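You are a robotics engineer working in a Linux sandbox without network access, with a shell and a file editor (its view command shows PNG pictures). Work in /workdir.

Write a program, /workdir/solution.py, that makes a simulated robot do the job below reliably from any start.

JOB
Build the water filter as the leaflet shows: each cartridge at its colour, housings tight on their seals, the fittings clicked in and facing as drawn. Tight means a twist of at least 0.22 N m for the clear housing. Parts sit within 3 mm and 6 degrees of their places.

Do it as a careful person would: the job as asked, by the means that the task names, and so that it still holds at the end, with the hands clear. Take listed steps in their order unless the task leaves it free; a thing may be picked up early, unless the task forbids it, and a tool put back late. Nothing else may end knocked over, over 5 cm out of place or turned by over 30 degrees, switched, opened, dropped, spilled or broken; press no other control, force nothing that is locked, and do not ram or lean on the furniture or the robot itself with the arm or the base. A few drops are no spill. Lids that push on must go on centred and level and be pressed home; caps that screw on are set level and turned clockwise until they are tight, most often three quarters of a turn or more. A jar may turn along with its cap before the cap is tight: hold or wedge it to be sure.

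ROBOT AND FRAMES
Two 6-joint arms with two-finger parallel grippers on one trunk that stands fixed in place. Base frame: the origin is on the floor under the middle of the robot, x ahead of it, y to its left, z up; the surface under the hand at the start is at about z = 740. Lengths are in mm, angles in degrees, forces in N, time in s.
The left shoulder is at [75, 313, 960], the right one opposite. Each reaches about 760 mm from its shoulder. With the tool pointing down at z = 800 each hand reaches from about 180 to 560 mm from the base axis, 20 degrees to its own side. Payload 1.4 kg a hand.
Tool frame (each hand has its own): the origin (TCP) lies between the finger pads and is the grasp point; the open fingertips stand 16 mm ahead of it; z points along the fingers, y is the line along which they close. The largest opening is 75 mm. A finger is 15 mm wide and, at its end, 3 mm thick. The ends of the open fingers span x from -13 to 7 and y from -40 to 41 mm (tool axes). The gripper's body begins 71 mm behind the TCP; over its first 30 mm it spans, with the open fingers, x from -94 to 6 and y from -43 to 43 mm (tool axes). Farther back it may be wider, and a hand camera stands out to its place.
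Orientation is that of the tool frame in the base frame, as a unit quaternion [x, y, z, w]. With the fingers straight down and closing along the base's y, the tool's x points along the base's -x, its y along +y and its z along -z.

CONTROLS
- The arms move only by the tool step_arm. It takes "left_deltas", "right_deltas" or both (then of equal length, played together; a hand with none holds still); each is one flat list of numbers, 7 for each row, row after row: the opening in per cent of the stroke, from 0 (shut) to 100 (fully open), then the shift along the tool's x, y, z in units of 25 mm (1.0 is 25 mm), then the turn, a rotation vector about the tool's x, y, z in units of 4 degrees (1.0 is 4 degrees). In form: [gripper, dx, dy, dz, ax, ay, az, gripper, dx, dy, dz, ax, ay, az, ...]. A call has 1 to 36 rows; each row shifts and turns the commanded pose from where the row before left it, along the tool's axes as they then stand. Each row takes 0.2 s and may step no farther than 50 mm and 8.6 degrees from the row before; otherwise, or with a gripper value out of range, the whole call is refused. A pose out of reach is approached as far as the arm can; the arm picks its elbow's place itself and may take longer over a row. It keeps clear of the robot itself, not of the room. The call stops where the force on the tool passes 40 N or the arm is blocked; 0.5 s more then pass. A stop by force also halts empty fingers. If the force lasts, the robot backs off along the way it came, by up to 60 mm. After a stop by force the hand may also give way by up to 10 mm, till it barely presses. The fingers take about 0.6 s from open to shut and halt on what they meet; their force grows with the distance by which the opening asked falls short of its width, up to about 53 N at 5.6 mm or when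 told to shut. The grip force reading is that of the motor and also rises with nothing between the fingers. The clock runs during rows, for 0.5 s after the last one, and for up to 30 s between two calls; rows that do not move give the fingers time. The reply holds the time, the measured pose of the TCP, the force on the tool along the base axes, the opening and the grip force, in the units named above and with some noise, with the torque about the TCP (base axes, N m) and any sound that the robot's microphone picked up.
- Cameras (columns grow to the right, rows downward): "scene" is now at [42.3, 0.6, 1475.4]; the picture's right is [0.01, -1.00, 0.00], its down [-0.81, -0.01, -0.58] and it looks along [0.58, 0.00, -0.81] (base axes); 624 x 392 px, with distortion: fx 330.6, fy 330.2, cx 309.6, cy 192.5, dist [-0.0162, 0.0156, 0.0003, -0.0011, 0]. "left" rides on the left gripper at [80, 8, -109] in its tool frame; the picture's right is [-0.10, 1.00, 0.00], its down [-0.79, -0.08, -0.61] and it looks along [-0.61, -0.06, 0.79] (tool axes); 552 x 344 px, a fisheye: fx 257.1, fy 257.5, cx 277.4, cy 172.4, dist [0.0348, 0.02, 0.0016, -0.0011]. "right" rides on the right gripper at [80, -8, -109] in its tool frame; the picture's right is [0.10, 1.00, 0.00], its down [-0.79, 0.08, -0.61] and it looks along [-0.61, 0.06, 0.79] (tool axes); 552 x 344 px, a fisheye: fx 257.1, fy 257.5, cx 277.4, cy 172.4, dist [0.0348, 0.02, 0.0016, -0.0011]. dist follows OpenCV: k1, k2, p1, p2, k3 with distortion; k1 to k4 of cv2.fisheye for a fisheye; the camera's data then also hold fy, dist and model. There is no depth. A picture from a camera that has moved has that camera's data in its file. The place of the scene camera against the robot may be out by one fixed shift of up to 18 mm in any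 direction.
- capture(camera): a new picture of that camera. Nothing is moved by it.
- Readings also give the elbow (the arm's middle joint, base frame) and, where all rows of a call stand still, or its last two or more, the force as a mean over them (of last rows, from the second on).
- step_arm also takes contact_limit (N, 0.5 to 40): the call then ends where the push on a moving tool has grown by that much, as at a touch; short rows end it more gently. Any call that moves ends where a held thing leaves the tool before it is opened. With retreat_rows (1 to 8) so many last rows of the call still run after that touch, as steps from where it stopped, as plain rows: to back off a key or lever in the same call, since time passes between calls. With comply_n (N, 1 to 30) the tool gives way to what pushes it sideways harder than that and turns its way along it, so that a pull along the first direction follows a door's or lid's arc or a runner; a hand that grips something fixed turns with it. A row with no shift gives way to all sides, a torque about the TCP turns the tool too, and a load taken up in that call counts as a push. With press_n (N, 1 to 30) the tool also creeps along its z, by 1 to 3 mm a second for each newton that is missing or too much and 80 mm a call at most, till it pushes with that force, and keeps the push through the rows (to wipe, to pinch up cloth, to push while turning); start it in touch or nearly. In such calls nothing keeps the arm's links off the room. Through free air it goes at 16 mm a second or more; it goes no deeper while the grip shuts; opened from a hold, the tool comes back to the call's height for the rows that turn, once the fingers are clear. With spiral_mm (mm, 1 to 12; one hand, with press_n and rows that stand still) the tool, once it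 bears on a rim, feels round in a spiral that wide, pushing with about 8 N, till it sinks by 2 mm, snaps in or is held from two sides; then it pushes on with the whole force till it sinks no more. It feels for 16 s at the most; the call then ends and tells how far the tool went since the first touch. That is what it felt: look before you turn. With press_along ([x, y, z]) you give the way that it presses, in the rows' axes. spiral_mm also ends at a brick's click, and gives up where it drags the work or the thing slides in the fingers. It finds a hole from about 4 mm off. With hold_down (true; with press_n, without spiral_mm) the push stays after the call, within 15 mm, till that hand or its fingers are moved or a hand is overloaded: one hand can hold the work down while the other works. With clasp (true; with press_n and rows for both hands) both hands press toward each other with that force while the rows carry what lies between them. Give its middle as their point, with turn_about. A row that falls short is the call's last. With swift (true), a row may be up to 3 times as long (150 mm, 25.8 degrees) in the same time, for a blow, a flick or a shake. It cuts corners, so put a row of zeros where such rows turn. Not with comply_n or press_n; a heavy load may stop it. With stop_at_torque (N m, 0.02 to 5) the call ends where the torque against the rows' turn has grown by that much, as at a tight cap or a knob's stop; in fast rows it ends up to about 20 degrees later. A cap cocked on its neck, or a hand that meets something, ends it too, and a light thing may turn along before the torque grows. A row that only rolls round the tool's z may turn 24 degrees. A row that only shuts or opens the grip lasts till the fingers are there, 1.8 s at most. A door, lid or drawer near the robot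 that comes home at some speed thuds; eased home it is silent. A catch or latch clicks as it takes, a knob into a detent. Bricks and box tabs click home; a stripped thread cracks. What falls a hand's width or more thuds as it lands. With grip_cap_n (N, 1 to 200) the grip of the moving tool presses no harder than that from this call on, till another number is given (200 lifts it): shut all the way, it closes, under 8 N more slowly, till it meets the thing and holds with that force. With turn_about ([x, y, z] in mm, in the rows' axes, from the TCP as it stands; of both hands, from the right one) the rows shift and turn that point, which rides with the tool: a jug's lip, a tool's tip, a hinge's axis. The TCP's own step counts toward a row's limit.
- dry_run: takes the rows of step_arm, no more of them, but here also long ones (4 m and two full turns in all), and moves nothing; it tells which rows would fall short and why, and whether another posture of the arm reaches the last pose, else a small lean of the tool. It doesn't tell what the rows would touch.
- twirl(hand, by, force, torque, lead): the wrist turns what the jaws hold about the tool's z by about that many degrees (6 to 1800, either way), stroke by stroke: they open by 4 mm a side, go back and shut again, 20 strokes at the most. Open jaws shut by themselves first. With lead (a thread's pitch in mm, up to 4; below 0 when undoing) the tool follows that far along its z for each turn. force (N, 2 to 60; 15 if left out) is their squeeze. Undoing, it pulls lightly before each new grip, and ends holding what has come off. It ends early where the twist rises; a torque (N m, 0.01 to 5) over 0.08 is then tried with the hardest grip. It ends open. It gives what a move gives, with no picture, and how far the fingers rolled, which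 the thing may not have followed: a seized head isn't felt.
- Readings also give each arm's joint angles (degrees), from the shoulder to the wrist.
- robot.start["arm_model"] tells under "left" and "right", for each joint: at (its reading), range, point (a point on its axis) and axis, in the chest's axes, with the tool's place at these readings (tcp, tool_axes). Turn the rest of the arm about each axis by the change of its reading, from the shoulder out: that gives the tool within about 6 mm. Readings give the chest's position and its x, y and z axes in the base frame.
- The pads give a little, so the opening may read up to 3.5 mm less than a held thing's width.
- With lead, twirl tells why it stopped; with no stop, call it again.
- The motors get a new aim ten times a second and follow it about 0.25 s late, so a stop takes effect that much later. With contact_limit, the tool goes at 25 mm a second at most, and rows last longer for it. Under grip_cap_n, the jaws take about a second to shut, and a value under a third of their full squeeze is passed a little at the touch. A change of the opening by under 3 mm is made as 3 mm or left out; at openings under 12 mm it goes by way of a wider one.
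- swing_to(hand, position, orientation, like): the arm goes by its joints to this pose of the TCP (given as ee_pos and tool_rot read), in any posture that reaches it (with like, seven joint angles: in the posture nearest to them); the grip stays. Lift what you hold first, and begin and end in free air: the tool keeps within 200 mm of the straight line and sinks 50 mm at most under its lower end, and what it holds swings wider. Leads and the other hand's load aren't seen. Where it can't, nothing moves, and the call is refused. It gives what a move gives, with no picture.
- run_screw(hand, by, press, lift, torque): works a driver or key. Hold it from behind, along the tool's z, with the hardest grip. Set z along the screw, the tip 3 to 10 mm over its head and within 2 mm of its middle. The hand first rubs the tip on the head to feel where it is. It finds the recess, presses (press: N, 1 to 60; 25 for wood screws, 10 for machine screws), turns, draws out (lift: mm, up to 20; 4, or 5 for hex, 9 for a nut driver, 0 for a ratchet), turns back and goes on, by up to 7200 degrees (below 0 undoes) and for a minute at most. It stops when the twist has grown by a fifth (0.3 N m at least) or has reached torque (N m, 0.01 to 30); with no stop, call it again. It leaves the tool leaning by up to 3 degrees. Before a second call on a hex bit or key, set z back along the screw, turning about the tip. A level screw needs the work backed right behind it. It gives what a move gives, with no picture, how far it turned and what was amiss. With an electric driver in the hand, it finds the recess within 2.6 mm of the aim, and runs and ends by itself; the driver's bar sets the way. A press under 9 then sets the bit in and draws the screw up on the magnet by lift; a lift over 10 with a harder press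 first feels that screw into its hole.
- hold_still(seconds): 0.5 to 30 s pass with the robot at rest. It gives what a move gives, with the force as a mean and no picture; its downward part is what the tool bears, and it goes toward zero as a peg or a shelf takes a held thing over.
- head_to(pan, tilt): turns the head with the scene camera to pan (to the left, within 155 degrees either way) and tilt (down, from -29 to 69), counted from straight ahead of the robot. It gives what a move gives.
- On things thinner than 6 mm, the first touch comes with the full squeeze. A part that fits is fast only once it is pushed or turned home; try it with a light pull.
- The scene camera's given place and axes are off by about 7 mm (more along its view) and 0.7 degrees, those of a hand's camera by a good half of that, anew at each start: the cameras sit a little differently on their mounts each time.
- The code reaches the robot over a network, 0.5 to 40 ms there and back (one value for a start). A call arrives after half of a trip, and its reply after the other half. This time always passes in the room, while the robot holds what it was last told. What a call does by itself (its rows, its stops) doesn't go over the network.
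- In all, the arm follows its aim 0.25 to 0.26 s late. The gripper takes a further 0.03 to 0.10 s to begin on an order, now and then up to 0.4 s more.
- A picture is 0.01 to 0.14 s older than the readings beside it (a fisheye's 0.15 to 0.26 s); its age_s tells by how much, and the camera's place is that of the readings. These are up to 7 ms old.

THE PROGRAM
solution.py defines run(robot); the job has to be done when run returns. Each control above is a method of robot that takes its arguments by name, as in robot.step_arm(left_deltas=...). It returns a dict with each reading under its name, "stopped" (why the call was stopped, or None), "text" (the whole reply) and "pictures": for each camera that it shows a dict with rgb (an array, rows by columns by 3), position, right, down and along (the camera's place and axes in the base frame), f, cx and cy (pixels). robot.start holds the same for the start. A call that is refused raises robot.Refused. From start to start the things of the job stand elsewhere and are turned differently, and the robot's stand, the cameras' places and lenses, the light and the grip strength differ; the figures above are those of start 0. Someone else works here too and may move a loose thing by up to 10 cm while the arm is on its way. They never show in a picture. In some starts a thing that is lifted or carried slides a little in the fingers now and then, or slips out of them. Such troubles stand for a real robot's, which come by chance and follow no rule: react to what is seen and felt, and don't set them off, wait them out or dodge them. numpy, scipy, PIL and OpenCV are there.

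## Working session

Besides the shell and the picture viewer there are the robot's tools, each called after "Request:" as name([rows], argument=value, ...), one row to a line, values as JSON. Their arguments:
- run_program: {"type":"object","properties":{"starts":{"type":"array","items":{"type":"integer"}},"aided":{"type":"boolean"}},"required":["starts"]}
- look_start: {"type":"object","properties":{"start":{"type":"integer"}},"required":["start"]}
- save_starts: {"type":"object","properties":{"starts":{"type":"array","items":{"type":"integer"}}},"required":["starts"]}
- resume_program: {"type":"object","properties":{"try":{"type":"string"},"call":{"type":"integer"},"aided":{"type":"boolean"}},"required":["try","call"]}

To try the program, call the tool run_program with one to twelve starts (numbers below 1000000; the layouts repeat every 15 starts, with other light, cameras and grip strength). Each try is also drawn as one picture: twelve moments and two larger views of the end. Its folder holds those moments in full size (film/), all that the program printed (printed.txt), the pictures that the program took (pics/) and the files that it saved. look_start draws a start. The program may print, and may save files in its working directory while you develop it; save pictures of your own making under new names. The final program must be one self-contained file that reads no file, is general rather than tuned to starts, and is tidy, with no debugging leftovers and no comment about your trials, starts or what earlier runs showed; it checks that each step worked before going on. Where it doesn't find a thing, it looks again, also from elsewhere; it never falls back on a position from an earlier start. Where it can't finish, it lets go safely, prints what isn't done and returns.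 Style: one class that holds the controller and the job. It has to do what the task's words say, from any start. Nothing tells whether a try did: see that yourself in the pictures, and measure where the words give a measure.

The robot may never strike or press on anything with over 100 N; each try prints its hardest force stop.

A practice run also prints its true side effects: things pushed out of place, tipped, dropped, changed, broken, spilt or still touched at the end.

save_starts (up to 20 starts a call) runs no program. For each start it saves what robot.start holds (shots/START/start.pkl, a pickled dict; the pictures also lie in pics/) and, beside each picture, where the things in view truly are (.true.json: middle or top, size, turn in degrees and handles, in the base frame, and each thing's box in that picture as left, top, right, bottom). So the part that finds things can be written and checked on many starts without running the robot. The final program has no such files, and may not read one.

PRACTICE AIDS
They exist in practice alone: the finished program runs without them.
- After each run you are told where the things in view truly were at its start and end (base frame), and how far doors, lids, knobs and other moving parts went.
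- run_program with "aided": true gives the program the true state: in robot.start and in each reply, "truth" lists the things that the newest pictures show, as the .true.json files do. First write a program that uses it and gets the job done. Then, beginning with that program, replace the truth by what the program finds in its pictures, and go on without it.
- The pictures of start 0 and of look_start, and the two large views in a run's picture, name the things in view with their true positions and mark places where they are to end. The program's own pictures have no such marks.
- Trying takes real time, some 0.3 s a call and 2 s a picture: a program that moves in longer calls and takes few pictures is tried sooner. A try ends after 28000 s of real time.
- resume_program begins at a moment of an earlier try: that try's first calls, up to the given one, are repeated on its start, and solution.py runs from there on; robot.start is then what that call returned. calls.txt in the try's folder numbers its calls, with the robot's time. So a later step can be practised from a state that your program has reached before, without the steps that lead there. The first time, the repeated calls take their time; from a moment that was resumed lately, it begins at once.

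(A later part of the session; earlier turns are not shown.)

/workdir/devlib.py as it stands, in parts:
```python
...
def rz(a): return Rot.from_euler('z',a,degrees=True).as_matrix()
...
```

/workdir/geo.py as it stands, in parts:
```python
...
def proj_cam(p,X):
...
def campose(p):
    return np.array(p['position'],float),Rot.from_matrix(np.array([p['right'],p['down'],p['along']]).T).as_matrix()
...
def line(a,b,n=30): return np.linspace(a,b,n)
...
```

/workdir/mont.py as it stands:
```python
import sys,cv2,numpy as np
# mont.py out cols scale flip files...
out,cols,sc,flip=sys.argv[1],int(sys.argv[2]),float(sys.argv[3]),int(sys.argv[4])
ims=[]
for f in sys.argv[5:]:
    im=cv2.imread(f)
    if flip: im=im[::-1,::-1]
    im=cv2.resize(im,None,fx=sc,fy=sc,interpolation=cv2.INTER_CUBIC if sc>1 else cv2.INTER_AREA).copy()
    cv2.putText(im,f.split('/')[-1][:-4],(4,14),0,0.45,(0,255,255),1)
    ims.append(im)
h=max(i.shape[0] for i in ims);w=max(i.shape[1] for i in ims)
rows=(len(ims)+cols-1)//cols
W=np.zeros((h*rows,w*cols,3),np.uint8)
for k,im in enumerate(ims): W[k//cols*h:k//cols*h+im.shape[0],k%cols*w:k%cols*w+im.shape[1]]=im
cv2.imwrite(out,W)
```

Request:
run_program(starts=[0,3,4], aided=true)

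```text
start 0: the program ran to its end; ended at 126 s after 143 calls; force stops 0; side effects: none; picture: runs/005_start0/film.png
truly, at the start (base frame, mm): filter base middle [506.0, 53.0, 770.0], turned -78.0 degrees; red seal middle [373.0, 484.0, 762.0], turned -91.0 degrees; sediment cartridge middle [555.0, 396.0, 802.0], turned -91.0 degrees; red seal middle [371.0, 400.0, 762.0], turned -91.0 degrees; carbon cartridge middle [553.0, 312.0, 802.0], turned -91.0 degrees; red seal middle [369.0, 316.0, 762.0], turned -91.0 degrees; mineral cartridge middle [557.0, 480.0, 802.0], turned -91.0 degrees; clear housing middle [531.0, -212.0, 819.0], turned -94.0 degrees; clear housing middle [526.0, -296.0, 819.0], turned -94.0 degrees; clear housing middle [521.0, -380.0, 819.0], turned -94.0 degrees; inlet elbow middle [464.0, 457.0, 776.0], turned -91.0 degrees; pressure gauge middle [462.0, 348.0, 787.0], turned -91.0 degrees; swan-neck spout middle [408.0, -258.0, 827.0], turned -94.0 degrees; tap wheel middle [402.0, -359.0, 764.0], turned -94.0 degrees; housing board middle [466.0, -293.0, 754.0], turned -94.0 degrees; cartridge board middle [463.0, 398.0, 754.0], turned -91.0 degrees
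truly, at the end (base frame, mm): filter base middle [506.0, 53.0, 770.0], turned -78.0 degrees; red seal middle [373.0, 484.0, 762.0], turned -91.0 degrees; sediment cartridge middle [555.0, 396.0, 802.0], turned -91.0 degrees; red seal middle [371.0, 400.0, 762.0], turned -91.0 degrees; carbon cartridge middle [553.0, 312.0, 802.0], turned -91.0 degrees; red seal middle [369.0, 316.0, 762.0], turned -91.0 degrees; mineral cartridge middle [557.0, 480.0, 802.0], turned -91.0 degrees; clear housing middle [531.0, -212.0, 819.0], turned -94.0 degrees; clear housing middle [526.0, -296.0, 819.0], turned -94.0 degrees; clear housing middle [521.0, -380.0, 819.0], turned -94.0 degrees; inlet elbow middle [464.0, 457.0, 776.0], turned -91.0 degrees; pressure gauge middle [462.0, 348.0, 787.0], turned -91.0 degrees; swan-neck spout middle [408.0, -258.0, 827.0], turned -94.0 degrees; tap wheel middle [402.0, -359.0, 764.0], turned -94.0 degrees; cartridge board middle [463.0, 398.0, 754.0], turned -91.0 degrees; housing board middle [466.0, -293.0, 754.0], turned -94.0 degrees
.1]
l left [501.5, -15.1, 851.8] [36.5, 39.0, 0.0, 89.3, 10.1, 95.1, 6.9] [1.0, -0.2, 0.1]
l left [455.1, 183.1, 888.6] [14.7, 29.7, 0.0, 87.2, 49.1, 87.3, 6.5] [0.8, 0.6, -0.9]
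l left [432.6, 204.6, 839.2] [14.9, 35.3, 0.0, 90.2, 49.6, 94.1, 10.6] [0.3, -0.7, 0.5]
l left [428.2, 136.9, 848.4] [23.6, 35.1, 0.0, 88.0, 48.4, 92.0, 10.8] [-0.6, 1.2, -0.5]
l left [482.9, 112.5, 879.7] [23.6, 33.4, 0.0, 84.7, 39.3, 92.1, 10.9] [0.4, 0.4, -0.9]
l left [477.3, -18.4, 844.8] [39.7, 43.8, 0.0, 77.7, 29.1, 102.5, 19.6] [-1.2, 1.0, -0.6]
r right [529.0, -106.0, 840.0] [20.8, 39.6, 0.0, 86.4, 23.0, 85.4, 2.2] [-0.6, -0.6, 0.6]
r right [501.6, -41.1, 833.5] [33.0, 45.6, 0.0, 75.7, 33.6, 101.4, 13.2] [-2.5, -0.3, -0.4]
r right [501.6, 9.5, 835.7] [38.0, 42.7, 0.0, 85.0, 15.1, 101.9, 8.1] [1.4, 1.8, -0.3]
r right [506.1, -109.5, 842.0] [22.1, 43.4, 0.0, 76.3, 40.2, 87.4, 1.8] [-1.9, -0.8, -0.5]
r right [460.8, 83.4, 847.5] [41.9, 41.7, 0.0, 86.3, 9.7, 84.7, 2.9] [0.2, -0.6, 0.1]
r right [498.1, -21.3, 847.8] [32.2, 38.8, 0.0, 87.0, 19.9, 92.6, 13.5] [0.2, -0.1, -0.8]
r right [499.9, 85.6, 848.9] [46.4, 45.6, 0.0, 84.4, 0.9, 112.8, 17.1] [-1.2, -2.5, -0.4]
r right [482.0, 43.1, 814.9] [43.3, 43.8, 0.0, 91.3, 3.6, 107.9, 15.2] [1.1, 1.0, -0.1]
r right [497.8, -55.2, 857.2] [30.4, 43.3, 0.0, 73.6, 39.9, 94.3, 3.1] [-2.6, -1.4, 1.3]
r right [494.6, -125.3, 823.5] [21.9, 37.9, 0.0, 91.0, 27.0, 91.2, 5.2] [2.2, -0.5, 0.4]
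r right [491.4, 44.4, 839.7] [40.9, 44.2, 0.0, 81.7, 16.1, 101.9, 15.6] [-2.2, -1.6, 0.6]
r right [452.0, 100.6, 860.6] [49.7, 39.4, 0.0, 91.2, 1.7, 108.4, 17.0] [1.0, 0.3, -0.8]
r right [515.3, -81.8, 836.8] [29.0, 38.0, 0.0, 91.2, 17.9, 104.4, 15.9] [-0.2, 0.5, -0.7]
r right [489.1, 116.2, 875.9] [45.5, 41.5, 0.0, 89.7, -8.7, 96.2, 5.4] [-0.9, -0.8, 0.7]
r right [442.4, 121.9, 868.7] [48.5, 41.3, 0.0, 83.0, 10.7, 95.3, 10.6] [0.2, -1.2, -0.1]
r right [464.0, 105.8, 840.6] [48.1, 47.3, 0.0, 77.4, 14.6, 103.3, 10.9] [-2.7, -2.1, 0.2]
r right [443.7, 112.9, 826.7] [48.2, 44.8, 0.0, 86.4, 5.4, 96.9, 12.5] [2.0, 2.1, -0.9]
r right [528.1, -98.8, 880.6] [26.1, 30.1, 0.0, 97.0, 11.5, 100.2, 5.9] [2.5, 0.7, -1.0]
r right [455.0, 99.5, 833.3] [48.8, 46.9, 0.0, 79.0, 15.4, 105.4, 13.4] [-1.5, -2.3, 0.8]
r right [450.7, 63.0, 880.7] [47.5, 36.8, 0.0, 85.7, 18.6, 108.3, 13.3] [1.2, 0.9, -0.3]
r right [489.9, 22.7, 846.0] [41.1, 48.3, 0.0, 69.6, 34.0, 108.5, 19.0] [-1.6, -0.2, -1.1]
r right [468.8, 71.2, 818.6] [45.4, 47.9, 0.0, 79.3, 16.8, 102.4, 6.4] [1.4, 2.2, -0.1]

start 3: the program ran to its end; ended at 129 s after 143 calls; force stops 0; side effects: none; picture: runs/005_start3/film.png
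truly, at the start (base frame, mm): filter base middle [476.0, 0.0, 770.0], turned -95.0 degrees; red seal middle [352.0, 439.0, 762.0], turned -93.0 degrees; sediment cartridge middle [532.0, 346.0, 802.0], turned -93.0 degrees; red seal middle [348.0, 355.0, 762.0], turned -93.0 degrees; carbon cartridge middle [528.0, 262.0, 802.0], turned -93.0 degrees; red seal middle [344.0, 271.0, 762.0], turned -93.0 degrees; mineral cartridge middle [536.0, 430.0, 802.0], turned -93.0 degrees; clear housing middle [514.0, -261.0, 819.0], turned -94.0 degrees; clear housing middle [509.0, -344.0, 819.0], turned -94.0 degrees; clear housing middle [504.0, -428.0, 819.0], turned -94.0 degrees; inlet elbow middle [443.0, 409.0, 776.0], turned -93.0 degrees; pressure gauge middle [438.0, 300.0, 787.0], turned -93.0 degrees; swan-neck spout middle [391.0, -306.0, 827.0], turned -94.0 degrees; tap wheel middle [385.0, -407.0, 764.0], turned -94.0 degrees; housing board middle [449.0, -341.0, 754.0], turned -94.0 degrees; cartridge board middle [440.0, 350.0, 754.0], turned -93.0 degrees
truly, at the end (base frame, mm): filter base middle [476.0, 0.0, 770.0], turned -95.0 degrees; red seal middle [352.0, 439.0, 762.0], turned -93.0 degrees; sediment cartridge middle [532.0, 346.0, 802.0], turned -93.0 degrees; red seal middle [348.0, 355.0, 762.0], turned -93.0 degrees; carbon cartridge middle [528.0, 262.0, 802.0], turned -93.0 degrees; red seal middle [344.0, 271.0, 762.0], turned -93.0 degrees; mineral cartridge middle [536.0, 430.0, 802.0], turned -93.0 degrees; clear housing middle [514.0, -261.0, 819.0], turned -94.0 degrees; clear housing middle [509.0, -344.0, 819.0], turned -94.0 degrees; clear housing middle [504.0, -428.0, 819.0], turned -94.0 degrees; inlet elbow middle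 [443.0, 409.0, 776.0], turned -93.0 degrees; pressure gauge middle [438.0, 300.0, 787.0], turned -93.0 degrees; swan-neck spout middle [391.0, -306.0, 827.0], turned -94.0 degrees; tap wheel middle [385.0, -407.0, 764.0], turned -94.0 degrees; cartridge board middle [440.0, 350.0, 754.0], turned -93.0 degrees; housing board middle [449.0, -341.0, 754.0], turned -94.0 degrees
 1.0]
l left [450.5, -59.5, 848.0] [43.7, 38.3, 0.0, 90.3, 12.2, 95.7, 8.5] [1.8, 0.0, -0.4]
l left [466.9, 134.8, 891.4] [20.9, 29.9, 0.0, 87.0, 43.1, 89.3, 9.6] [0.0, 1.0, -0.4]
l left [444.6, 168.4, 837.7] [19.1, 40.6, 0.0, 81.5, 53.7, 94.1, 13.4] [-1.6, 0.4, -0.2]
l left [436.4, 101.2, 850.1] [27.8, 36.0, 0.0, 86.0, 45.3, 93.3, 13.3] [1.6, -0.4, -0.5]
l left [467.6, 63.7, 882.0] [30.3, 32.6, 0.0, 86.1, 35.7, 94.0, 13.5] [0.6, 0.3, -0.2]
l left [426.1, -59.4, 840.7] [46.8, 43.9, 0.0, 77.5, 32.6, 103.3, 23.9] [-0.8, 1.5, -0.8]
r right [451.0, -159.0, 839.8] [17.5, 37.7, 0.0, 85.9, 46.7, 84.7, 2.0] [-2.3, 0.4, 0.8]
r right [441.4, -86.6, 832.5] [30.5, 45.3, 0.0, 74.5, 53.2, 96.6, 12.5] [-1.8, -1.2, 0.1]
r right [457.5, -42.8, 838.7] [35.2, 39.6, 0.0, 84.1, 34.6, 98.9, 8.5] [1.7, 1.4, -0.2]
r right [428.1, -154.2, 836.0] [20.2, 39.5, 0.0, 84.1, 52.9, 87.1, 1.5] [-1.4, -0.2, -0.1]
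r right [443.4, 37.9, 847.2] [39.0, 39.6, 0.0, 84.9, 24.2, 83.3, 2.4] [-2.4, -1.4, 0.9]
r right [450.2, -64.9, 856.0] [28.7, 35.9, 0.0, 85.9, 38.5, 87.1, 13.4] [0.5, 0.9, -0.4]
r right [478.5, 33.3, 844.1] [42.3, 40.9, 0.0, 86.6, 15.4, 106.8, 18.7] [-0.7, -1.1, 0.7]
r right [447.7, -2.2, 816.6] [40.5, 39.6, 0.0, 91.6, 20.5, 103.2, 16.7] [1.4, 1.2, -0.4]
r right [433.0, -102.9, 851.9] [28.8, 44.4, 0.0, 71.8, 60.3, 93.1, 2.5] [-1.0, -1.2, 0.5]
r right [418.5, -167.1, 828.8] [19.6, 30.9, 0.0, 99.5, 38.9, 89.5, 4.5] [2.1, 1.5, 0.3]
r right [462.4, -3.7, 836.1] [37.5, 42.0, 0.0, 81.4, 31.1, 97.5, 15.9] [-0.9, -1.4, 0.7]
r right [435.8, 61.9, 863.0] [46.9, 35.5, 0.0, 91.4, 14.5, 104.2, 18.6] [0.5, 0.4, -0.3]
r right [448.5, -131.7, 838.1] [24.9, 35.6, 0.0, 89.7, 41.1, 97.7, 15.4] [-1.6, -0.5, -0.2]
r right [475.3, 66.6, 870.0] [42.2, 37.5, 0.0, 90.0, 6.6, 94.1, 6.2] [-1.5, -0.9, -0.6]
r right [436.6, 86.7, 880.9] [45.5, 37.5, 0.0, 83.3, 20.1, 92.1, 11.4] [-0.6, -1.2, -0.6]
r right [448.7, 57.1, 829.8] [45.2, 45.9, 0.0, 77.5, 27.1, 101.4, 11.2] [-1.4, -1.3, 0.0]
r right [435.2, 78.5, 830.1] [45.3, 42.2, 0.0, 86.3, 15.6, 93.4, 12.6] [2.1, 1.8, -0.1]
r right [449.2, -153.5, 877.5] [23.1, 27.8, 0.0, 93.3, 41.1, 97.9, 5.9] [0.2, 0.4, -0.2]
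r right [441.7, 56.5, 835.9] [45.8, 44.4, 0.0, 78.5, 27.9, 102.1, 13.4] [-1.6, -1.0, 0.8]
r right [427.4, 27.4, 880.2] [45.6, 34.7, 0.0, 84.9, 31.3, 105.2, 13.9] [1.7, 1.4, -0.4]
r right [452.4, -24.7, 845.2] [37.9, 46.4, 0.0, 70.0, 48.7, 103.1, 19.2] [-1.6, -1.4, -1.2]
r right [444.4, 32.9, 819.8] [43.7, 46.0, 0.0, 78.4, 30.4, 100.6, 7.0] [1.0, 1.2, 0.8]

start 4: the program ran to its end; ended at 130 s after 143 calls; force stops 0; side effects: none; picture: runs/005_start4/film.png
truly, at the start (base frame, mm): filter base middle [534.0, 9.0, 770.0], turned -96.0 degrees; red seal middle [377.0, 437.0, 762.0], turned -94.0 degrees; sediment cartridge middle [555.0, 342.0, 802.0], turned -94.0 degrees; red seal middle [371.0, 354.0, 762.0], turned -94.0 degrees; carbon cartridge middle [549.0, 258.0, 802.0], turned -94.0 degrees; red seal middle [366.0, 270.0, 762.0], turned -94.0 degrees; mineral cartridge middle [560.0, 425.0, 802.0], turned -94.0 degrees; clear housing middle [529.0, -271.0, 819.0], turned -88.0 degrees; clear housing middle [532.0, -355.0, 819.0], turned -88.0 degrees; clear housing middle [535.0, -439.0, 819.0], turned -88.0 degrees; inlet elbow middle [467.0, 406.0, 776.0], turned -94.0 degrees; pressure gauge middle [460.0, 298.0, 787.0], turned -94.0 degrees; swan-neck spout middle [411.0, -328.0, 827.0], turned -88.0 degrees; tap wheel middle [415.0, -429.0, 764.0], turned -88.0 degrees; housing board middle [472.0, -357.0, 754.0], turned -88.0 degrees; cartridge board middle [463.0, 348.0, 754.0], turned -94.0 degrees
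truly, at the end (base frame, mm): filter base middle [534.0, 9.0, 770.0], turned -96.0 degrees; red seal middle [377.0, 437.0, 762.0], turned -94.0 degrees; sediment cartridge middle [555.0, 342.0, 802.0], turned -94.0 degrees; red seal middle [371.0, 354.0, 762.0], turned -94.0 degrees; carbon cartridge middle [549.0, 258.0, 802.0], turned -94.0 degrees; red seal middle [366.0, 270.0, 762.0], turned -94.0 degrees; mineral cartridge middle [560.0, 425.0, 802.0], turned -94.0 degrees; clear housing middle [529.0, -271.0, 819.0], turned -88.0 degrees; clear housing middle [532.0, -355.0, 819.0], turned -88.0 degrees; clear housing middle [535.0, -439.0, 819.0], turned -88.0 degrees; inlet elbow middle [467.0, 406.0, 776.0], turned -94.0 degrees; pressure gauge middle [460.0, 298.0, 787.0], turned -94.0 degrees; swan-neck spout middle [411.0, -328.0, 827.0], turned -88.0 degrees; tap wheel middle [415.0, -429.0, 764.0], turned -88.0 degrees; cartridge board middle [463.0, 348.0, 754.0], turned -94.0 degrees; housing board middle [472.0, -357.0, 754.0], turned -88.0 degrees
 1.1, 0.5]
l left [507.6, -51.6, 853.8] [39.5, 40.8, 0.0, 90.1, 0.2, 96.6, 7.3] [0.2, 0.2, -0.3]
l left [525.3, 146.4, 883.3] [18.0, 31.3, 0.0, 90.0, 26.2, 91.0, 7.2] [0.3, 0.3, -0.8]
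l left [509.1, 177.8, 842.1] [16.4, 43.3, 0.0, 75.8, 45.8, 96.3, 11.3] [-2.1, 0.5, 0.1]
l left [493.0, 111.2, 846.7] [24.4, 36.3, 0.0, 88.3, 31.0, 95.4, 11.4] [0.6, -0.3, 0.4]
l left [524.5, 72.4, 879.5] [27.2, 34.3, 0.0, 88.0, 20.9, 96.3, 11.3] [0.6, -0.5, -0.3]
l left [489.0, -51.7, 846.8] [42.5, 45.3, 0.0, 77.5, 20.8, 105.6, 19.2] [-1.4, 2.6, -0.1]
r right [509.4, -149.8, 839.3] [16.4, 38.8, 0.0, 85.5, 32.9, 84.6, 1.6] [-0.5, -0.8, -0.2]
r right [496.4, -77.3, 833.3] [29.2, 44.9, 0.0, 75.9, 39.0, 99.4, 11.9] [-1.9, -0.9, 0.1]
r right [516.7, -33.4, 836.8] [33.1, 41.8, 0.0, 85.1, 18.2, 100.9, 7.4] [1.4, 1.8, 0.1]
r right [482.4, -144.8, 839.2] [19.1, 44.0, 0.0, 75.1, 49.8, 87.6, 1.8] [-1.9, -0.6, 0.1]
r right [502.8, 51.3, 851.5] [36.5, 42.2, 0.0, 85.8, 7.2, 84.0, 2.4] [-0.2, 0.2, 0.4]
r right [502.8, -59.7, 846.5] [27.5, 38.0, 0.0, 87.5, 23.5, 89.9, 11.5] [0.6, 0.3, -1.3]
r right [540.1, 40.9, 848.6] [40.1, 45.7, 0.0, 84.9, -1.0, 110.5, 14.7] [-1.9, -0.9, 0.2]
r right [506.5, 9.7, 815.5] [38.6, 43.3, 0.0, 92.1, 2.7, 106.2, 13.3] [0.9, 0.3, -1.1]
r right [490.9, -91.4, 858.1] [27.0, 43.0, 0.0, 73.0, 46.1, 94.1, 3.0] [-1.1, -0.2, -0.3]
r right [469.1, -157.4, 822.0] [18.7, 38.2, 0.0, 89.5, 37.5, 89.8, 4.4] [1.6, 1.7, 0.8]
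r right [520.2, 3.3, 838.6] [35.5, 43.9, 0.0, 82.5, 15.3, 100.6, 13.5] [-1.3, -1.3, 0.0]
r right [494.9, 71.4, 858.6] [44.5, 40.6, 0.0, 91.9, -3.8, 107.7, 14.5] [0.6, 1.2, -0.4]
r right [505.3, -120.2, 837.6] [24.4, 37.1, 0.0, 89.8, 26.6, 100.5, 13.8] [-0.2, -0.3, -0.9]
r right [536.4, 75.3, 876.7] [39.5, 42.6, 0.0, 89.3, -11.7, 95.7, 4.6] [-1.7, -0.3, 0.5]
r right [495.8, 95.1, 872.1] [42.8, 42.6, 0.0, 83.0, 4.6, 94.3, 8.7] [-0.7, -1.1, 0.2]
r right [506.9, 68.1, 839.7] [42.5, 47.3, 0.0, 78.9, 10.6, 103.0, 9.2] [-2.4, -1.6, -0.7]
r right [493.5, 85.8, 821.5] [42.7, 47.1, 0.0, 86.0, -0.3, 96.3, 10.2] [1.8, 0.3, -0.9]
r right [507.3, -141.9, 876.2] [22.1, 28.9, 0.0, 95.7, 23.1, 98.9, 5.4] [-0.5, 0.4, -1.1]
r right [503.0, 65.6, 843.0] [42.9, 46.7, 0.0, 78.6, 12.6, 104.6, 11.1] [-1.3, -1.1, -0.1]
r right [483.8, 34.4, 879.5] [42.8, 36.4, 0.0, 88.2, 13.3, 107.8, 11.6] [1.4, 1.3, -0.2]
r right [510.5, -13.4, 845.5] [36.4, 47.5, 0.0, 71.0, 33.5, 107.3, 17.4] [-2.0, -1.6, 0.0]
r right [506.9, 45.6, 831.6] [40.8, 47.3, 0.0, 78.8, 14.6, 102.1, 5.9] [0.8, 0.0, 0.5]
```

```bash
cd /workdir; sed -i "s/        if h!='scene': print(tag.*/        pass/" devlib.py; R=runs/005_start3; python3 mont.py tmp/a.png 2 1.5 1 $R/x001*.png $R/x010*.png $R/x023*.png $R/x032*.png $R/x030*.png $R/x040*.png
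```

```text
(no output)
```

View /workdir/tmp/a.png

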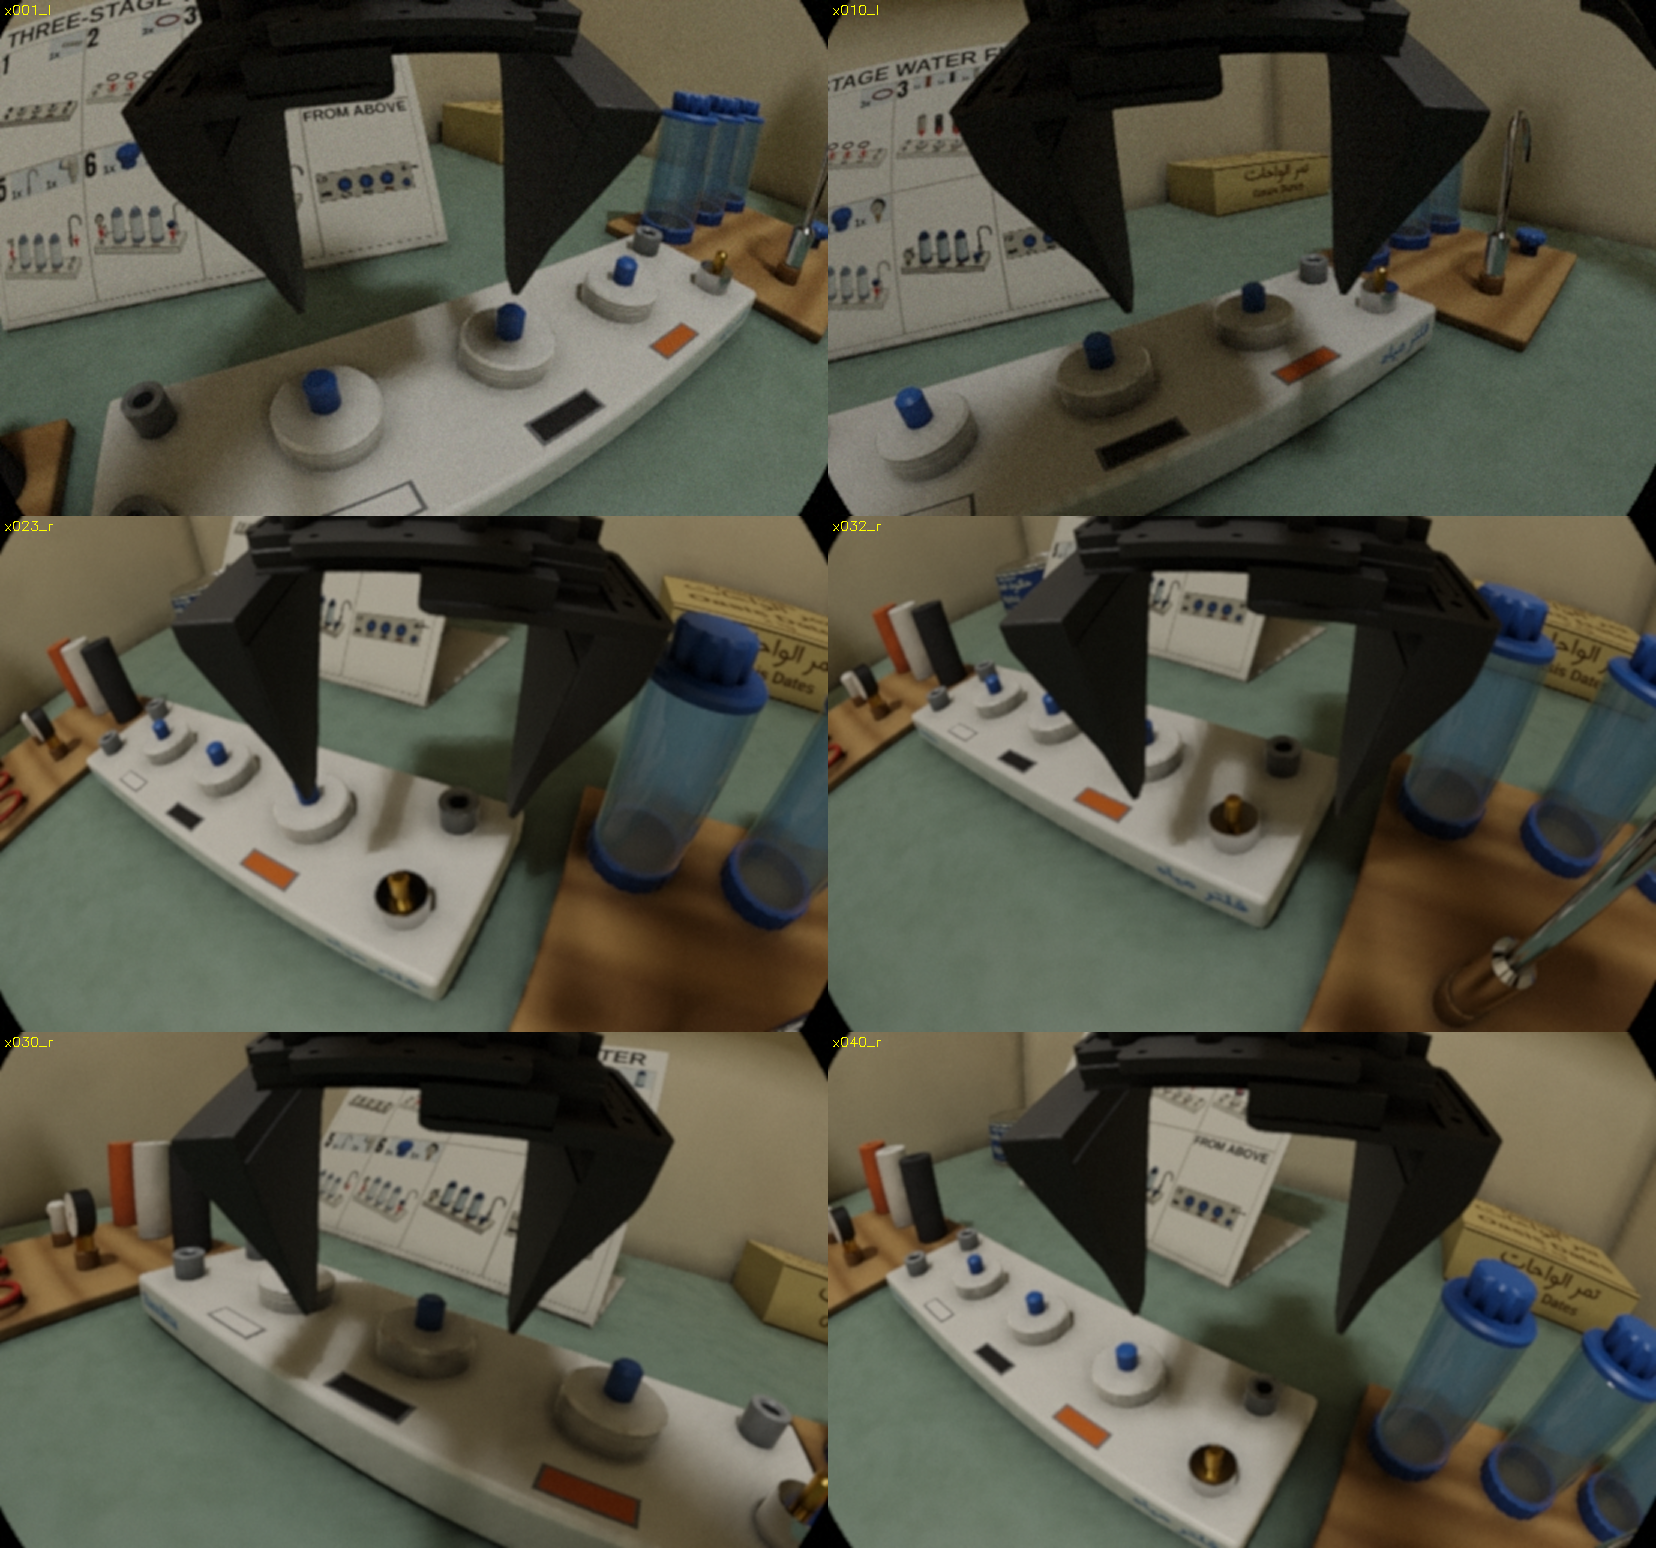

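```bash
cd /workdir; cat > vis.py <<'EOF'
from geo import *
# contour table columns: P(3) T(3) N(3) r limit cue
CUES=dict(bright=(1/3,1/3,1/3),dark=(-1/3,-1/3,-1/3),blue=(-.6,0,.6),ungreen=(1.3,-1.5,.2),red=(1.0,-1.4,.4),orange=(.6,0,-.6))
CI={k:i for i,k in enumerate(CUES)}; CM=np.array(list(CUES.values()))
UP=np.array([0,0,1.])
def unit(v): return v/(np.linalg.norm(v,axis=-1,keepdims=True)+1e-12)
def table(P,T,N,r,lim,cue,both=True):
    P=np.asarray(P,float); n=len(P)
    a=np.c_[P,np.broadcast_to(unit(np.asarray(T,float)),(n,3)),np.broadcast_to(unit(np.asarray(N,float)),(n,3)),np.full(n,r),np.full(n,lim),np.full(n,CI[cue])]
    if not both: return a
    b=a.copy(); b[:,3:6]*=-1
    return np.r_[a,b]
def spaced(a,b,gap):
    n=max(1,int(round(np.linalg.norm(np.subtract(b,a))/gap)))
    return np.asarray(a,float)+np.outer((np.arange(n)+.5)/n,np.subtract(b,a))
def around(r,gap):
    n=max(8,int(2*np.pi*r/gap)); a=(np.arange(n)+.5)*2*np.pi/n
    return np.c_[np.cos(a),np.sin(a),0*a]
def rim(c,r,side,cue,gap=3,fillet=0):
    d=around(r,gap)
    return table(np.array(c)+(r-fillet)*d-side*fillet*UP,np.cross(UP,d),d+side*UP,fillet,.72,cue)
def disc(c,r,cue,gap=3):
    d=around(r,gap)
    return table(np.array(c)+r*d,np.cross(UP,d),d,0,-2,cue,False)
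def tube(a,b,r,cue,gap=3):
    return table(spaced(a,b,gap),np.subtract(b,a),UP,r,-2,cue)
def cyl(x,y,z0,z1,r,cue,gap=3,fillet=0):
    return np.r_[rim((x,y,z1),r,1,cue,gap,fillet),rim((x,y,z0),r,-1,cue,gap),tube((x,y,z0+1),(x,y,z1-1-fillet),r,cue,gap)]
def rect(x,y,z,a,b,cue,gap=3):
    c=np.array([[x-a,y-b,z],[x+a,y-b,z],[x+a,y+b,z],[x-a,y+b,z]]);out=[]
    for i in range(4):
        p,q=c[i],c[(i+1)%4]; t=unit(q-p)
        out.append(table(spaced(p+1.5*t,q-1.5*t,gap),t,UP,0,-2,cue,False))
    return np.concatenate(out)
def slab(a,b,z,side,fillet,cue,gap=8):
    a-=fillet;b-=fillet;z-=side*fillet
    c=np.array([[-a,-b,z],[a,-b,z],[a,b,z],[-a,b,z]]);out=[]
    for i in range(4):
        p,q=c[i],c[(i+1)%4]; t=unit(q-p)
        out.append(table(spaced(p+2*t,q-2*t,gap),t,np.cross(t,UP)+side*UP,fillet,.72,cue))
    return np.concatenate(out)
def outline(p,M,R,t):
    "model M posed by (R,t) in the camera frame -> X, normal, visible"
    P=M[:,:3]@R.T+t; T=M[:,3:6]@R.T
    n=unit(np.cross(P,T))
    d=np.linalg.norm(np.cross(P,T),axis=1)
    s=np.clip(M[:,9]/np.maximum(d,1e-6),0,.9)
    toward=-unit(P-T*np.sum(P*T,1)[:,None])
    n2=n*np.sqrt(1-s*s)[:,None]+toward*s[:,None]
    X=P+M[:,9:10]*n2
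    ok=np.sum(n2*(M[:,6:9]@R.T),1)>M[:,10]
    return X,n2,ok&(X[:,2]>5)
def prep(p):
    if 'raw' not in p:
        im=p['rgb'].astype(np.float32)
        p['raw']=cv2.GaussianBlur(im,(0,0),.7)
        p['log']=np.log(cv2.GaussianBlur(im,(0,0),1.0)+12)
    return p
def pix(p,X,n,T):
    uv=proj_cam(p,X); t=unit(proj_cam(p,X+.2*T)-uv); m=np.c_[t[:,1],-t[:,0]]
    m*=np.sign(np.sum(m*(proj_cam(p,X+.2*n)-uv),1))[:,None]
    return uv,m
def profiles(im,uv,m,s):
    t=np.c_[-m[:,1],m[:,0]]; out=0
    for k in (-1.2,0,1.2):
        g=(uv+k*t)[:,None]+m[:,None]*s[None,:,None]
        out=out+cv2.remap(im,g[...,0].astype(np.float32),g[...,1].astype(np.float32),cv2.INTER_LINEAR,borderMode=cv2.BORDER_REPLICATE)/3
    return out
def edges(p,uv,m,cue,reach):
    s=np.arange(-reach-2,reach+2.01,.5); lg=profiles(p['log'],uv,m,s); raw=profiles(p['raw'],uv,m,s)
    g=np.einsum('nkc,nc->nk',lg[:,:-4]-lg[:,4:],CM[cue]); sm=s[2:-2]
    sc=np.minimum(g,.25+.15*g)*np.exp(-.5*(sm/(1.2*reach))**2)
    k=np.argmax(sc[:,2:-2],1)+2; i=np.arange(len(uv)); strength=g[i,k]
    step=raw[i,np.maximum(k-2,0)]-raw[i,np.minimum(k+6,len(s)-1)]
    h=np.einsum('nkc,nc->nk',raw[:,:-4]-raw[:,4:],unit(step))
    h2=np.where(np.abs(np.arange(len(sm))[None]-k[:,None])<=3,h,-1e9)
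    j=np.clip(np.argmax(h2,1),1,len(sm)-2)
    a,b,c=h[i,j-1],h[i,j],h[i,j+1]
    peak=(b>=a)&(b>=c)&(b>0)
    off=sm[j]+.5*np.clip(.5*(a-c)/np.minimum(a-2*b+c,-1e-6),-1,1)
    return off,np.where(peak,np.clip((strength-.035)/.08,0,1),0)
def moved(R,t,x):
    D=Rot.from_rotvec(np.radians(x[3:])).as_matrix(); return D@R,D@t+x[:3]
def inside(p,uv,mask):
    h,w=p['rgb'].shape[:2]
    ok=(uv[:,0]>4)&(uv[:,0]<w-5)&(uv[:,1]>4)&(uv[:,1]<h-5)
    if mask is not None:
        q=np.clip(np.round(uv).astype(int),0,[w-1,h-1]); ok&=~mask[q[:,1],q[:,0]]
    return ok
def measure(p,M,R,t,reach,mask=None):
    X,n,ok=outline(p,M,R,t); idx=np.flatnonzero(ok)
    uv,m=pix(p,X[idx],n[idx],M[idx,3:6]@R.T); k=inside(p,uv,mask); idx,uv,m=idx[k],uv[k],m[k]
    if len(idx)<3: return idx[:0],uv[:0],m[:0],np.zeros(0),np.zeros(0),X[:0]
    off,w=edges(p,uv,m,M[idx,11].astype(int),reach)
    return idx,uv,m,off,w,X[idx]
def jac(p,X,m):
    uv=proj_cam(p,X); G=np.stack([np.sum((proj_cam(p,X+.05*e)-uv)*m,1)/.05 for e in np.eye(3)],1)
    return np.c_[G,np.radians(np.cross(X,G))]
def refine(p,M,R,t,reaches=(8,6,4,3,2,2),mask=None,prior=(20,20,20,6,6,6)):
    for reach in reaches:
        idx,uv,m,off,w,X=measure(p,M,R,t,reach,mask)
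        if len(idx)<10: return R,t,0,np.eye(6)*1e-6
        Jm=jac(p,X,m); x=np.zeros(6)
        for it in range(5):
            c=reach*(.6 if it<2 else .3)
            ww=w/(1+((off-Jm@x)/c)**2)**2
            H=Jm.T@(Jm*ww[:,None])
            x=np.linalg.solve(H+np.diag(4/np.square(prior)),Jm.T@(ww*off))
        R,t=moved(R,t,x)
    e=off-Jm@x
    return R,t,np.sum(w*np.exp(-.5*(e/.7)**2)),H
def coarse(p,M,R,t,span=45,rolls=(-6,-3,0,3,6),mask=None,keep=4):
    lg=cv2.GaussianBlur(p['log'],(0,0),2.0); F=lg@CM.T.astype(np.float32)
    gy,gx=np.gradient(F,axis=(0,1))
    if mask is not None: gx[mask]=0; gy[mask]=0
    h,w=F.shape[:2]; g=np.arange(-span,span+1,3); sx,sy=np.meshgrid(g,g); c=[]
    for a in rolls:
        R2,t2=moved(R,t,np.array([0,0,0,0,0,a]))
        X,n,ok=outline(p,M,R2,t2); idx=np.flatnonzero(ok)[::2]
        uv,m=pix(p,X[idx],n[idx],M[idx,3:6]@R2.T); cue=M[idx,11].astype(int)
        u=np.round(uv[:,0,None,None]+sx).astype(int); v=np.round(uv[:,1,None,None]+sy).astype(int)
        ok=(u>=0)&(u<w)&(v>=0)&(v<h); u=np.clip(u,0,w-1); v=np.clip(v,0,h-1); q=cue[:,None,None]
        S=(ok*np.clip(-(gx[v,u,q]*m[:,0,None,None]+gy[v,u,q]*m[:,1,None,None])/.04,-.5,1)).sum(0)
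        pk=np.argwhere(S==ndimage.maximum_filter(S,5))
        c+=[(S[i,j],a,g[j],g[i]) for i,j in pk]
    c.sort(reverse=True)
    return [moved(*moved(R,t,np.array([0,0,0,0,0,a])),np.array([0,0,0,-np.degrees(dy/p['f']),np.degrees(dx/p['f']),0])) for s,a,dx,dy in c[:keep]]
def draw(p,M,R,t,mask=None,sc=3,gain=1.2,reach=2):
    im=cv2.resize(np.clip(p['rgb'][...,::-1]*gain,0,255).astype(np.uint8),None,fx=sc,fy=sc,interpolation=cv2.INTER_CUBIC).copy()
    idx,uv,m,off,w,X=measure(p,M,R,t,reach,mask)
    for q,mm,o,ww in zip(uv,m,off,w):
        a=((q+.5)*sc-.5)*16; b=((q+mm*o+.5)*sc-.5)*16
        cv2.circle(im,tuple(a.round().astype(int).tolist()),14,(0,255,0) if ww>.3 else (0,0,255),-1,cv2.LINE_AA,4)
        if ww>.3: cv2.line(im,tuple(a.round().astype(int).tolist()),tuple(b.round().astype(int).tolist()),(255,0,255),1,cv2.LINE_AA,4)
    return im[::-1,::-1] if p['model']=='fisheye' else im
EOF
cat > t2.py <<'EOF'
from vis import *
import sys
def base(g):
    H,fil,D,ty,ta,tb,sx,sy,sh,sr,nh,pr,hr,pf,hh=g
    return np.concatenate([slab(190,55,H,1,fil,'ungreen'),slab(190,55,0,-1,fil,'ungreen'),
      *[cyl(u,0,nh,60,pr,'blue',2.5,pf) for u in(-D,0,D)],rect(0,ty,H,ta,tb,'dark'),rect(D,ty,H,ta,tb,'dark'),rect(-D,ty,H,ta,tb,'dark'),
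      *[cyl(u,v,H,sh,sr,'dark') for u,v in((-sx,sy),(-sx,-sy),(sx,sy))]])
G0=np.array([32,3,84,-43,17,7,160,30,48,10,44,6.5,5,1,0.])
def gmask(p):
    g=p['raw'].max(2)<np.percentile(p['raw'].max(2),90)*.42
    lab,n=ndimage.label(ndimage.binary_opening(g,iterations=1)); 
    return ndimage.binary_dilation(lab==lab[-8,276],iterations=4)
if __name__=='__main__':
  out={}
  for s in (0,3,4):
    L=pickle.load(open(f'runs/005_start{s}/log.pkl','rb'))
    b=[t for t in L['start']['truth'] if t['name']=='filter base'][0]; c0=np.array([*b['centre'][:2],740]); R0=rz(b['yaw'])
    M=base(G0)
    for h in ('left','right'):
        E=[e for e in L['log'] if e['cam']==h]
        mx=np.percentile([e['pic']['rgb'].max(2) for e in E],90,axis=0); mask=ndimage.binary_dilation(mx<np.median(mx)*.6,iterations=4)
        for k,e in enumerate(E):
            p=prep(e['pic']); c,C=campose(p); R,t=C.T@R0,C.T@(c0-c)
            best=max((refine(p,M,a,b_,mask=mask) for a,b_ in coarse(p,M,R,t,mask=mask)),key=lambda r:r[2])
            Ct=R0@best[0].T; ct=c0-Ct@best[1]
            n=len(measure(p,M,best[0],best[1],2,mask)[0])
            if s==0 and h=='left' or best[2]<.5*n: print(s,h,k,n,round(best[2]),(ct-c).round(1),np.degrees(Rot.from_matrix(Ct@C.T).as_rotvec()).round(2))
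            out[s,h,k]=dict(e=e,R=best[0],t=best[1],mask=mask,score=best[2],n=n)
  for v in out.values(): v['e']['pic'].pop('raw'); v['e']['pic'].pop('log')
  pickle.dump(out,open('tmp/fit.pkl','wb'))
  cv2.imwrite('tmp/a.png',np.vstack([draw(prep(out[k]['e']['pic']),M,out[k]['R'],out[k]['t'],out[k]['mask'])[330:] for k in ((3,'left',0),(3,'right',0))]))
EOF
time python3 t2.py
```

```text
0 left 0 256 121 [-5.7 -9.4 -0. ] [ 0.52 -2.89  1.15]
0 left 1 356 175 [-5.3 -8.2 -2.4] [ 0.61 -3.22  0.86]
0 left 2 272 123 [-3.6 -7.5 -0.3] [-0.02 -2.51  1.22]
0 left 3 261 99 [-5.5 -6.4 -4.1] [-0.57 -3.38  0.81]
0 left 4 344 177 [-4.8 -8.8 -3. ] [ 1.06 -3.39  0.88]
0 left 5 262 134 [-7.2 -6.9 -3.9] [-0.05 -3.48  0.95]
0 left 6 214 94 [-4.2 -4.7 -0.9] [-0.89 -2.65  0.54]
0 left 7 335 174 [-7.3 -9.5 -3.8] [ 0.35 -3.55  0.93]
0 left 8 117 61 [-8.3 -2.7  2.1] [-0.84 -2.37  1.  ]
0 left 9 233 91 [-4.4 -4.6 -1.9] [-0.61 -2.79  1.04]
0 left 10 249 108 [-5.3 -8.2 -0.3] [-0.17 -2.34  1.  ]
0 left 11 153 85 [-6.6 -5.7  9.3] [-0.16 -0.9   1.43]
0 left 12 338 163 [-4.6 -8.4 -2.5] [ 0.62 -3.33  0.82]
0 left 13 357 180 [-5.7 -8.6 -0.7] [ 0.91 -3.1   1.15]
0 left 14 339 189 [-8.4 -9.3 -3. ] [ 1.37 -3.82  1.33]
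0 left 15 268 127 [-4.6 -5.8 -3.9] [ 0.78 -3.37  0.8 ]
0 left 16 169 77 [-5.8 -5.8  2.1] [-0.58 -1.79  1.29]
0 left 17 361 187 [-7.  -8.7 -1.6] [ 1.09 -3.38  1.16]
0 left 18 323 153 [-4.1 -7.2 -2. ] [ 0.91 -3.2   0.99]
0 left 19 264 133 [-5.9 -6.1 -3.3] [ 0.72 -3.5   0.88]
0 left 20 290 149 [-4.7 -7.8 -1.1] [ 0.47 -2.88  1.36]
0 left 21 232 101 [-6.  -5.  -6.1] [-0.71 -3.81  0.74]
0 right 0 344 132 [-8.7  3.5 -0.2] [-0.78 -2.77 -0.55]
0 right 1 346 145 [-6.1  3.8 -1.3] [-0.58 -2.57 -0.38]
0 right 2 339 126 [-5.7  2.8 -1.7] [-0.36 -2.4  -0.65]
0 right 3 356 144 [-9.2  4.5 -1.4] [-0.83 -3.07 -0.48]
0 right 4 261 96 [-2.8 -1.1 -1.9] [ 0.03 -2.58  0.13]
0 right 5 349 144 [-6.8  4.5 -1.6] [-0.57 -2.39 -0.33]
0 right 6 260 88 [-5.8  1.8 -1.9] [-0.16 -2.49 -0.59]
0 right 7 349 117 [-6.5  4.2 -1.8] [-0.34 -2.17 -0.41]
0 right 8 359 150 [-9.7  5.3 -2.1] [-0.57 -3.19 -0.43]
0 right 9 335 138 [-7.7  4.6 -1.2] [-0.91 -2.64 -0.37]
0 right 10 328 121 [-4.8  1.2 -2.2] [-0.21 -2.5  -0.39]
0 right 11 277 103 [-5.4  1.7 -1.4] [-0.25 -2.1  -0.48]
0 right 12 257 111 [-6.9  5.7 -0.4] [-0.71 -2.35 -0.66]
0 right 13 124 61 [-8.9 -1.8  2.6] [-0.57 -2.31 -1.3 ]
0 right 14 226 93 [-5.7  1.5 -2.9] [-0.36 -2.81 -0.35]
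0 right 15 268 103 [-6.7  1.  -2.8] [ 0.13 -2.79  0.64]
0 right 16 282 94 [-6.8  3.9 -3. ] [-0.39 -2.54 -0.58]
0 right 18 316 118 [-5.3  2.4 -1.8] [-0.16 -2.33 -0.44]
0 right 19 293 118 [-6.6  4.  -0.8] [-0.18 -2.04  0.02]
0 right 20 348 132 [-7.8  4.6 -2.9] [-0.28 -2.67 -0.05]
0 right 21 309 115 [-5.8  1.6 -1.7] [-0.3  -2.28 -0.46]
3 left 0 301 135 [ -2.5 -11.2  -6.7] [ 0.17 -1.48  3.92]
3 left 1 364 164 [ -0.6 -11.5  -8.5] [ 0.38 -1.98  3.49]
3 left 2 317 132 [-1.1 -9.6 -9. ] [-0.36 -1.9   3.65]
3 left 3 339 123 [  1.4 -10.  -10.7] [-0.62 -2.5   3.43]
3 left 4 302 151 [ -1.3 -10.8  -9.3] [ 0.83 -2.54  3.51]
3 left 5 352 164 [ -4.6 -11.  -10.8] [ 0.1  -2.65  3.82]
3 left 6 297 138 [ 3.6 -6.5 -7.2] [-1.51 -2.07  2.87]
3 left 7 359 173 [ -2.5 -12.1  -9.8] [ 0.04 -2.32  3.55]
3 left 8 143 69 [-0.9 -8.6 -9.9] [-1.46 -1.62  2.97]
3 left 9 241 95 [ -3.7 -10.3  -7.9] [-0.47 -1.39  3.66]
3 left 10 285 124 [ -5.1 -11.6  -9.8] [-0.42 -1.77  3.36]
3 left 12 290 134 [ -0.3 -10.3  -9.5] [ 0.67 -2.3   3.35]
3 left 13 323 150 [ -0.6 -11.9  -6.5] [ 0.07 -1.64  3.67]
3 left 14 367 180 [ -5.3 -11.  -10.1] [ 1.05 -2.77  3.93]
3 left 15 298 121 [ -2.9 -10.3 -11. ] [ 1.25 -2.6   3.87]
3 left 16 199 77 [  0.4 -10.3  -4.5] [-0.84  0.02  3.26]
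3 left 17 355 176 [ -2.4 -13.   -7. ] [ 0.61 -1.75  3.82]
3 left 18 324 157 [ -1.8 -10.9  -9.8] [ 1.15 -2.31  3.3 ]
3 left 19 337 145 [ -1.1 -10.2  -9.3] [ 0.7  -2.01  3.87]
3 left 20 306 151 [ -0.6 -11.6  -7.7] [-0.03 -1.66  3.88]
3 left 21 288 121 [  0.5  -9.4 -12. ] [-0.72 -2.56  3.43]
3 right 0 340 140 [-3.4 -4.2 -3.5] [ 0.6  -1.49  1.92]
3 right 1 294 129 [-2.1 -5.8 -5.7] [ 0.82 -0.72  2.12]
3 right 2 314 131 [ 0.5 -6.4 -6.1] [ 0.22 -0.52  2.3 ]
3 right 3 301 120 [-2.8 -4.5 -3.6] [ 0.79 -1.28  1.91]
3 right 4 264 101 [ 1.6 -6.9 -2.6] [-0.13 -0.61  1.85]
3 right 5 350 147 [ 0.5 -4.9 -5.3] [ 0.62 -0.63  2.54]
3 right 6 246 91 [  5.  -10.   -4.6] [-0.37  0.24  3.27]
3 right 7 287 93 [ 0.4 -5.9 -7.1] [-0.15 -0.58  2.75]
3 right 8 263 125 [-3.6 -4.3 -6.6] [ 0.91 -1.29  2.1 ]
3 right 9 316 129 [-3.3 -4.6 -3. ] [ 0.5  -1.05  2.  ]
3 right 10 308 116 [ 2.3 -5.9 -4.5] [-0.02 -0.07  2.26]
3 right 11 249 90 [  4.2 -10.   -5.7] [-0.27 -0.19  3.36]
3 right 12 354 132 [-2.9 -4.1 -4.3] [ 0.48 -0.83  1.91]
3 right 13 167 76 [ 5.1 -8.7 -1.3] [-0.77 -0.01  2.22]
3 right 14 196 83 [ 3.3 -5.1 -4.4] [-0.72 -0.62  2.11]
3 right 15 255 91 [ 3.8 -7.8 -5.9] [0.03 0.03 3.37]
3 right 16 234 85 [ 0.6 -5.4 -4.1] [-0.71 -0.38  2.09]
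3 right 17 362 152 [-1.6 -2.6  0.6] [0.1  0.04 1.85]
3 right 18 262 95 [ 0.7 -7.3 -0.5] [-0.5   0.73  1.84]
3 right 19 283 111 [-0.5 -5.2  0.8] [-0.7   0.75  1.84]
3 right 20 326 137 [ 0.7 -5.  -4.7] [0.28 0.3  2.33]
3 right 21 242 82 [ 1.6 -7.8 -4.6] [-0.08 -0.    2.19]
4 left 0 307 135 [1.7 1.1 1.9] [-0.14  3.28  1.  ]
4 left 1 354 163 [ 2.6 -0.5  1.4] [-0.77  2.78  0.92]
4 left 2 318 127 [ 2.5  5.3 -0.7] [0.09 2.41 1.01]
4 left 3 341 137 [ 5.3  5.7 -0.9] [0.53 2.41 0.7 ]
4 left 4 276 131 [ 3.2 -2.7  2.9] [-0.74  2.52  1.52]
4 left 5 357 168 [ 1.8  2.7 -0.3] [0.08 2.68 1.28]
4 left 6 306 137 [ 6.9  9.  -2.3] [0.72 2.41 0.05]
4 left 8 181 84 [ 4.   6.9 -0.3] [0.59 3.44 0.45]
4 left 9 240 110 [ 2.7  5.9 -3.5] [0.44 2.59 0.35]
4 left 10 305 129 [ 0.7  4.8 -2.7] [0.54 2.74 0.49]
4 left 11 191 91 [1.9 4.4 1.3] [0.51 3.66 0.46]
4 left 12 305 136 [ 4.4 -1.6  3.7] [-0.78  2.63  1.35]
4 left 13 316 143 [ 1.5 -0.4  1.1] [-0.85  3.04  0.85]
4 left 14 370 167 [ 1.5 -1.4  2.1] [-0.53  2.47  1.37]
4 left 15 338 142 [6.1 0.9 4.6] [-0.32  2.8   1.85]
4 left 16 204 82 [ 4.1  8.5 -3.6] [ 0.54  2.72 -0.15]
4 left 17 351 169 [ 0.9 -0.9  2. ] [-0.8   2.9   1.17]
4 left 18 347 162 [ 4.6 -2.6  4.8] [-0.89  2.57  1.52]
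4 left 19 338 147 [2.3 0.7 1.7] [-0.32  2.62  1.72]
4 left 20 308 150 [2.6 2.3 0.3] [-0.35  3.13  1.03]
4 left 21 301 131 [ 5.3  7.3 -0.7] [0.46 2.54 0.53]
4 right 0 356 164 [-3.8  1.2  0.4] [ 0.8  -1.12  0.68]
4 right 1 331 151 [-0.4  0.4 -2.4] [ 1.03 -0.39  0.74]
4 right 2 329 131 [ 0.6 -0.8 -1.7] [ 0.6  -0.16  1.08]
4 right 3 326 142 [-3.8  2.7 -0.4] [ 0.97 -0.86  0.37]
4 right 4 232 92 [ 3.1 -3.3 -0.2] [ 0.5  -0.39  2.01]
4 right 5 351 165 [-0.8  0.9 -1.2] [ 0.79 -0.52  1.37]
4 right 6 222 91 [ 2.1 -2.8 -0.8] [ 0.01 -0.35  1.79]
4 right 7 316 121 [-0.5  2.3 -1.9] [ 0.09 -0.33  1.2 ]
4 right 8 302 141 [-3.1  2.1 -2.4] [ 0.93 -0.9   0.99]
4 right 9 311 131 [-3.3  1.6 -2.4] [ 1.08 -1.16  0.69]
4 right 10 307 115 [ 1.2 -2.2 -2. ] [ 0.55 -0.45  1.42]
4 right 11 226 86 [ 1.8 -1.3 -1.3] [-0.24 -0.3   1.63]
4 right 12 360 155 [-1.4  1.3 -1.5] [ 0.9  -0.65  1.08]
4 right 14 183 81 [-1.2 -4.   2.9] [-0.1   0.05  1.3 ]
4 right 15 246 102 [ 0.8 -1.1 -4. ] [ 0.39 -0.74  2.17]
4 right 16 234 80 [-0.9 -1.  -0.2] [-0.22 -0.24  1.13]
4 right 17 351 158 [-3.2  2.6 -1.1] [ 0.7  -0.94  1.15]
4 right 18 252 102 [ 2.1 -4.  -2.5] [ 0.44 -0.33  2.18]
4 right 19 245 99 [ 1.2 -1.  -2. ] [-0.05 -0.45  1.96]
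4 right 20 327 142 [-0.4  0.7 -2.2] [ 0.69 -0.03  1.29]
4 right 21 249 97 [ 2.9 -3.9 -2.4] [ 0.53 -0.21  2.12]
real	0m11.727s
user	0m10.428s
sys	0m1.402s
```

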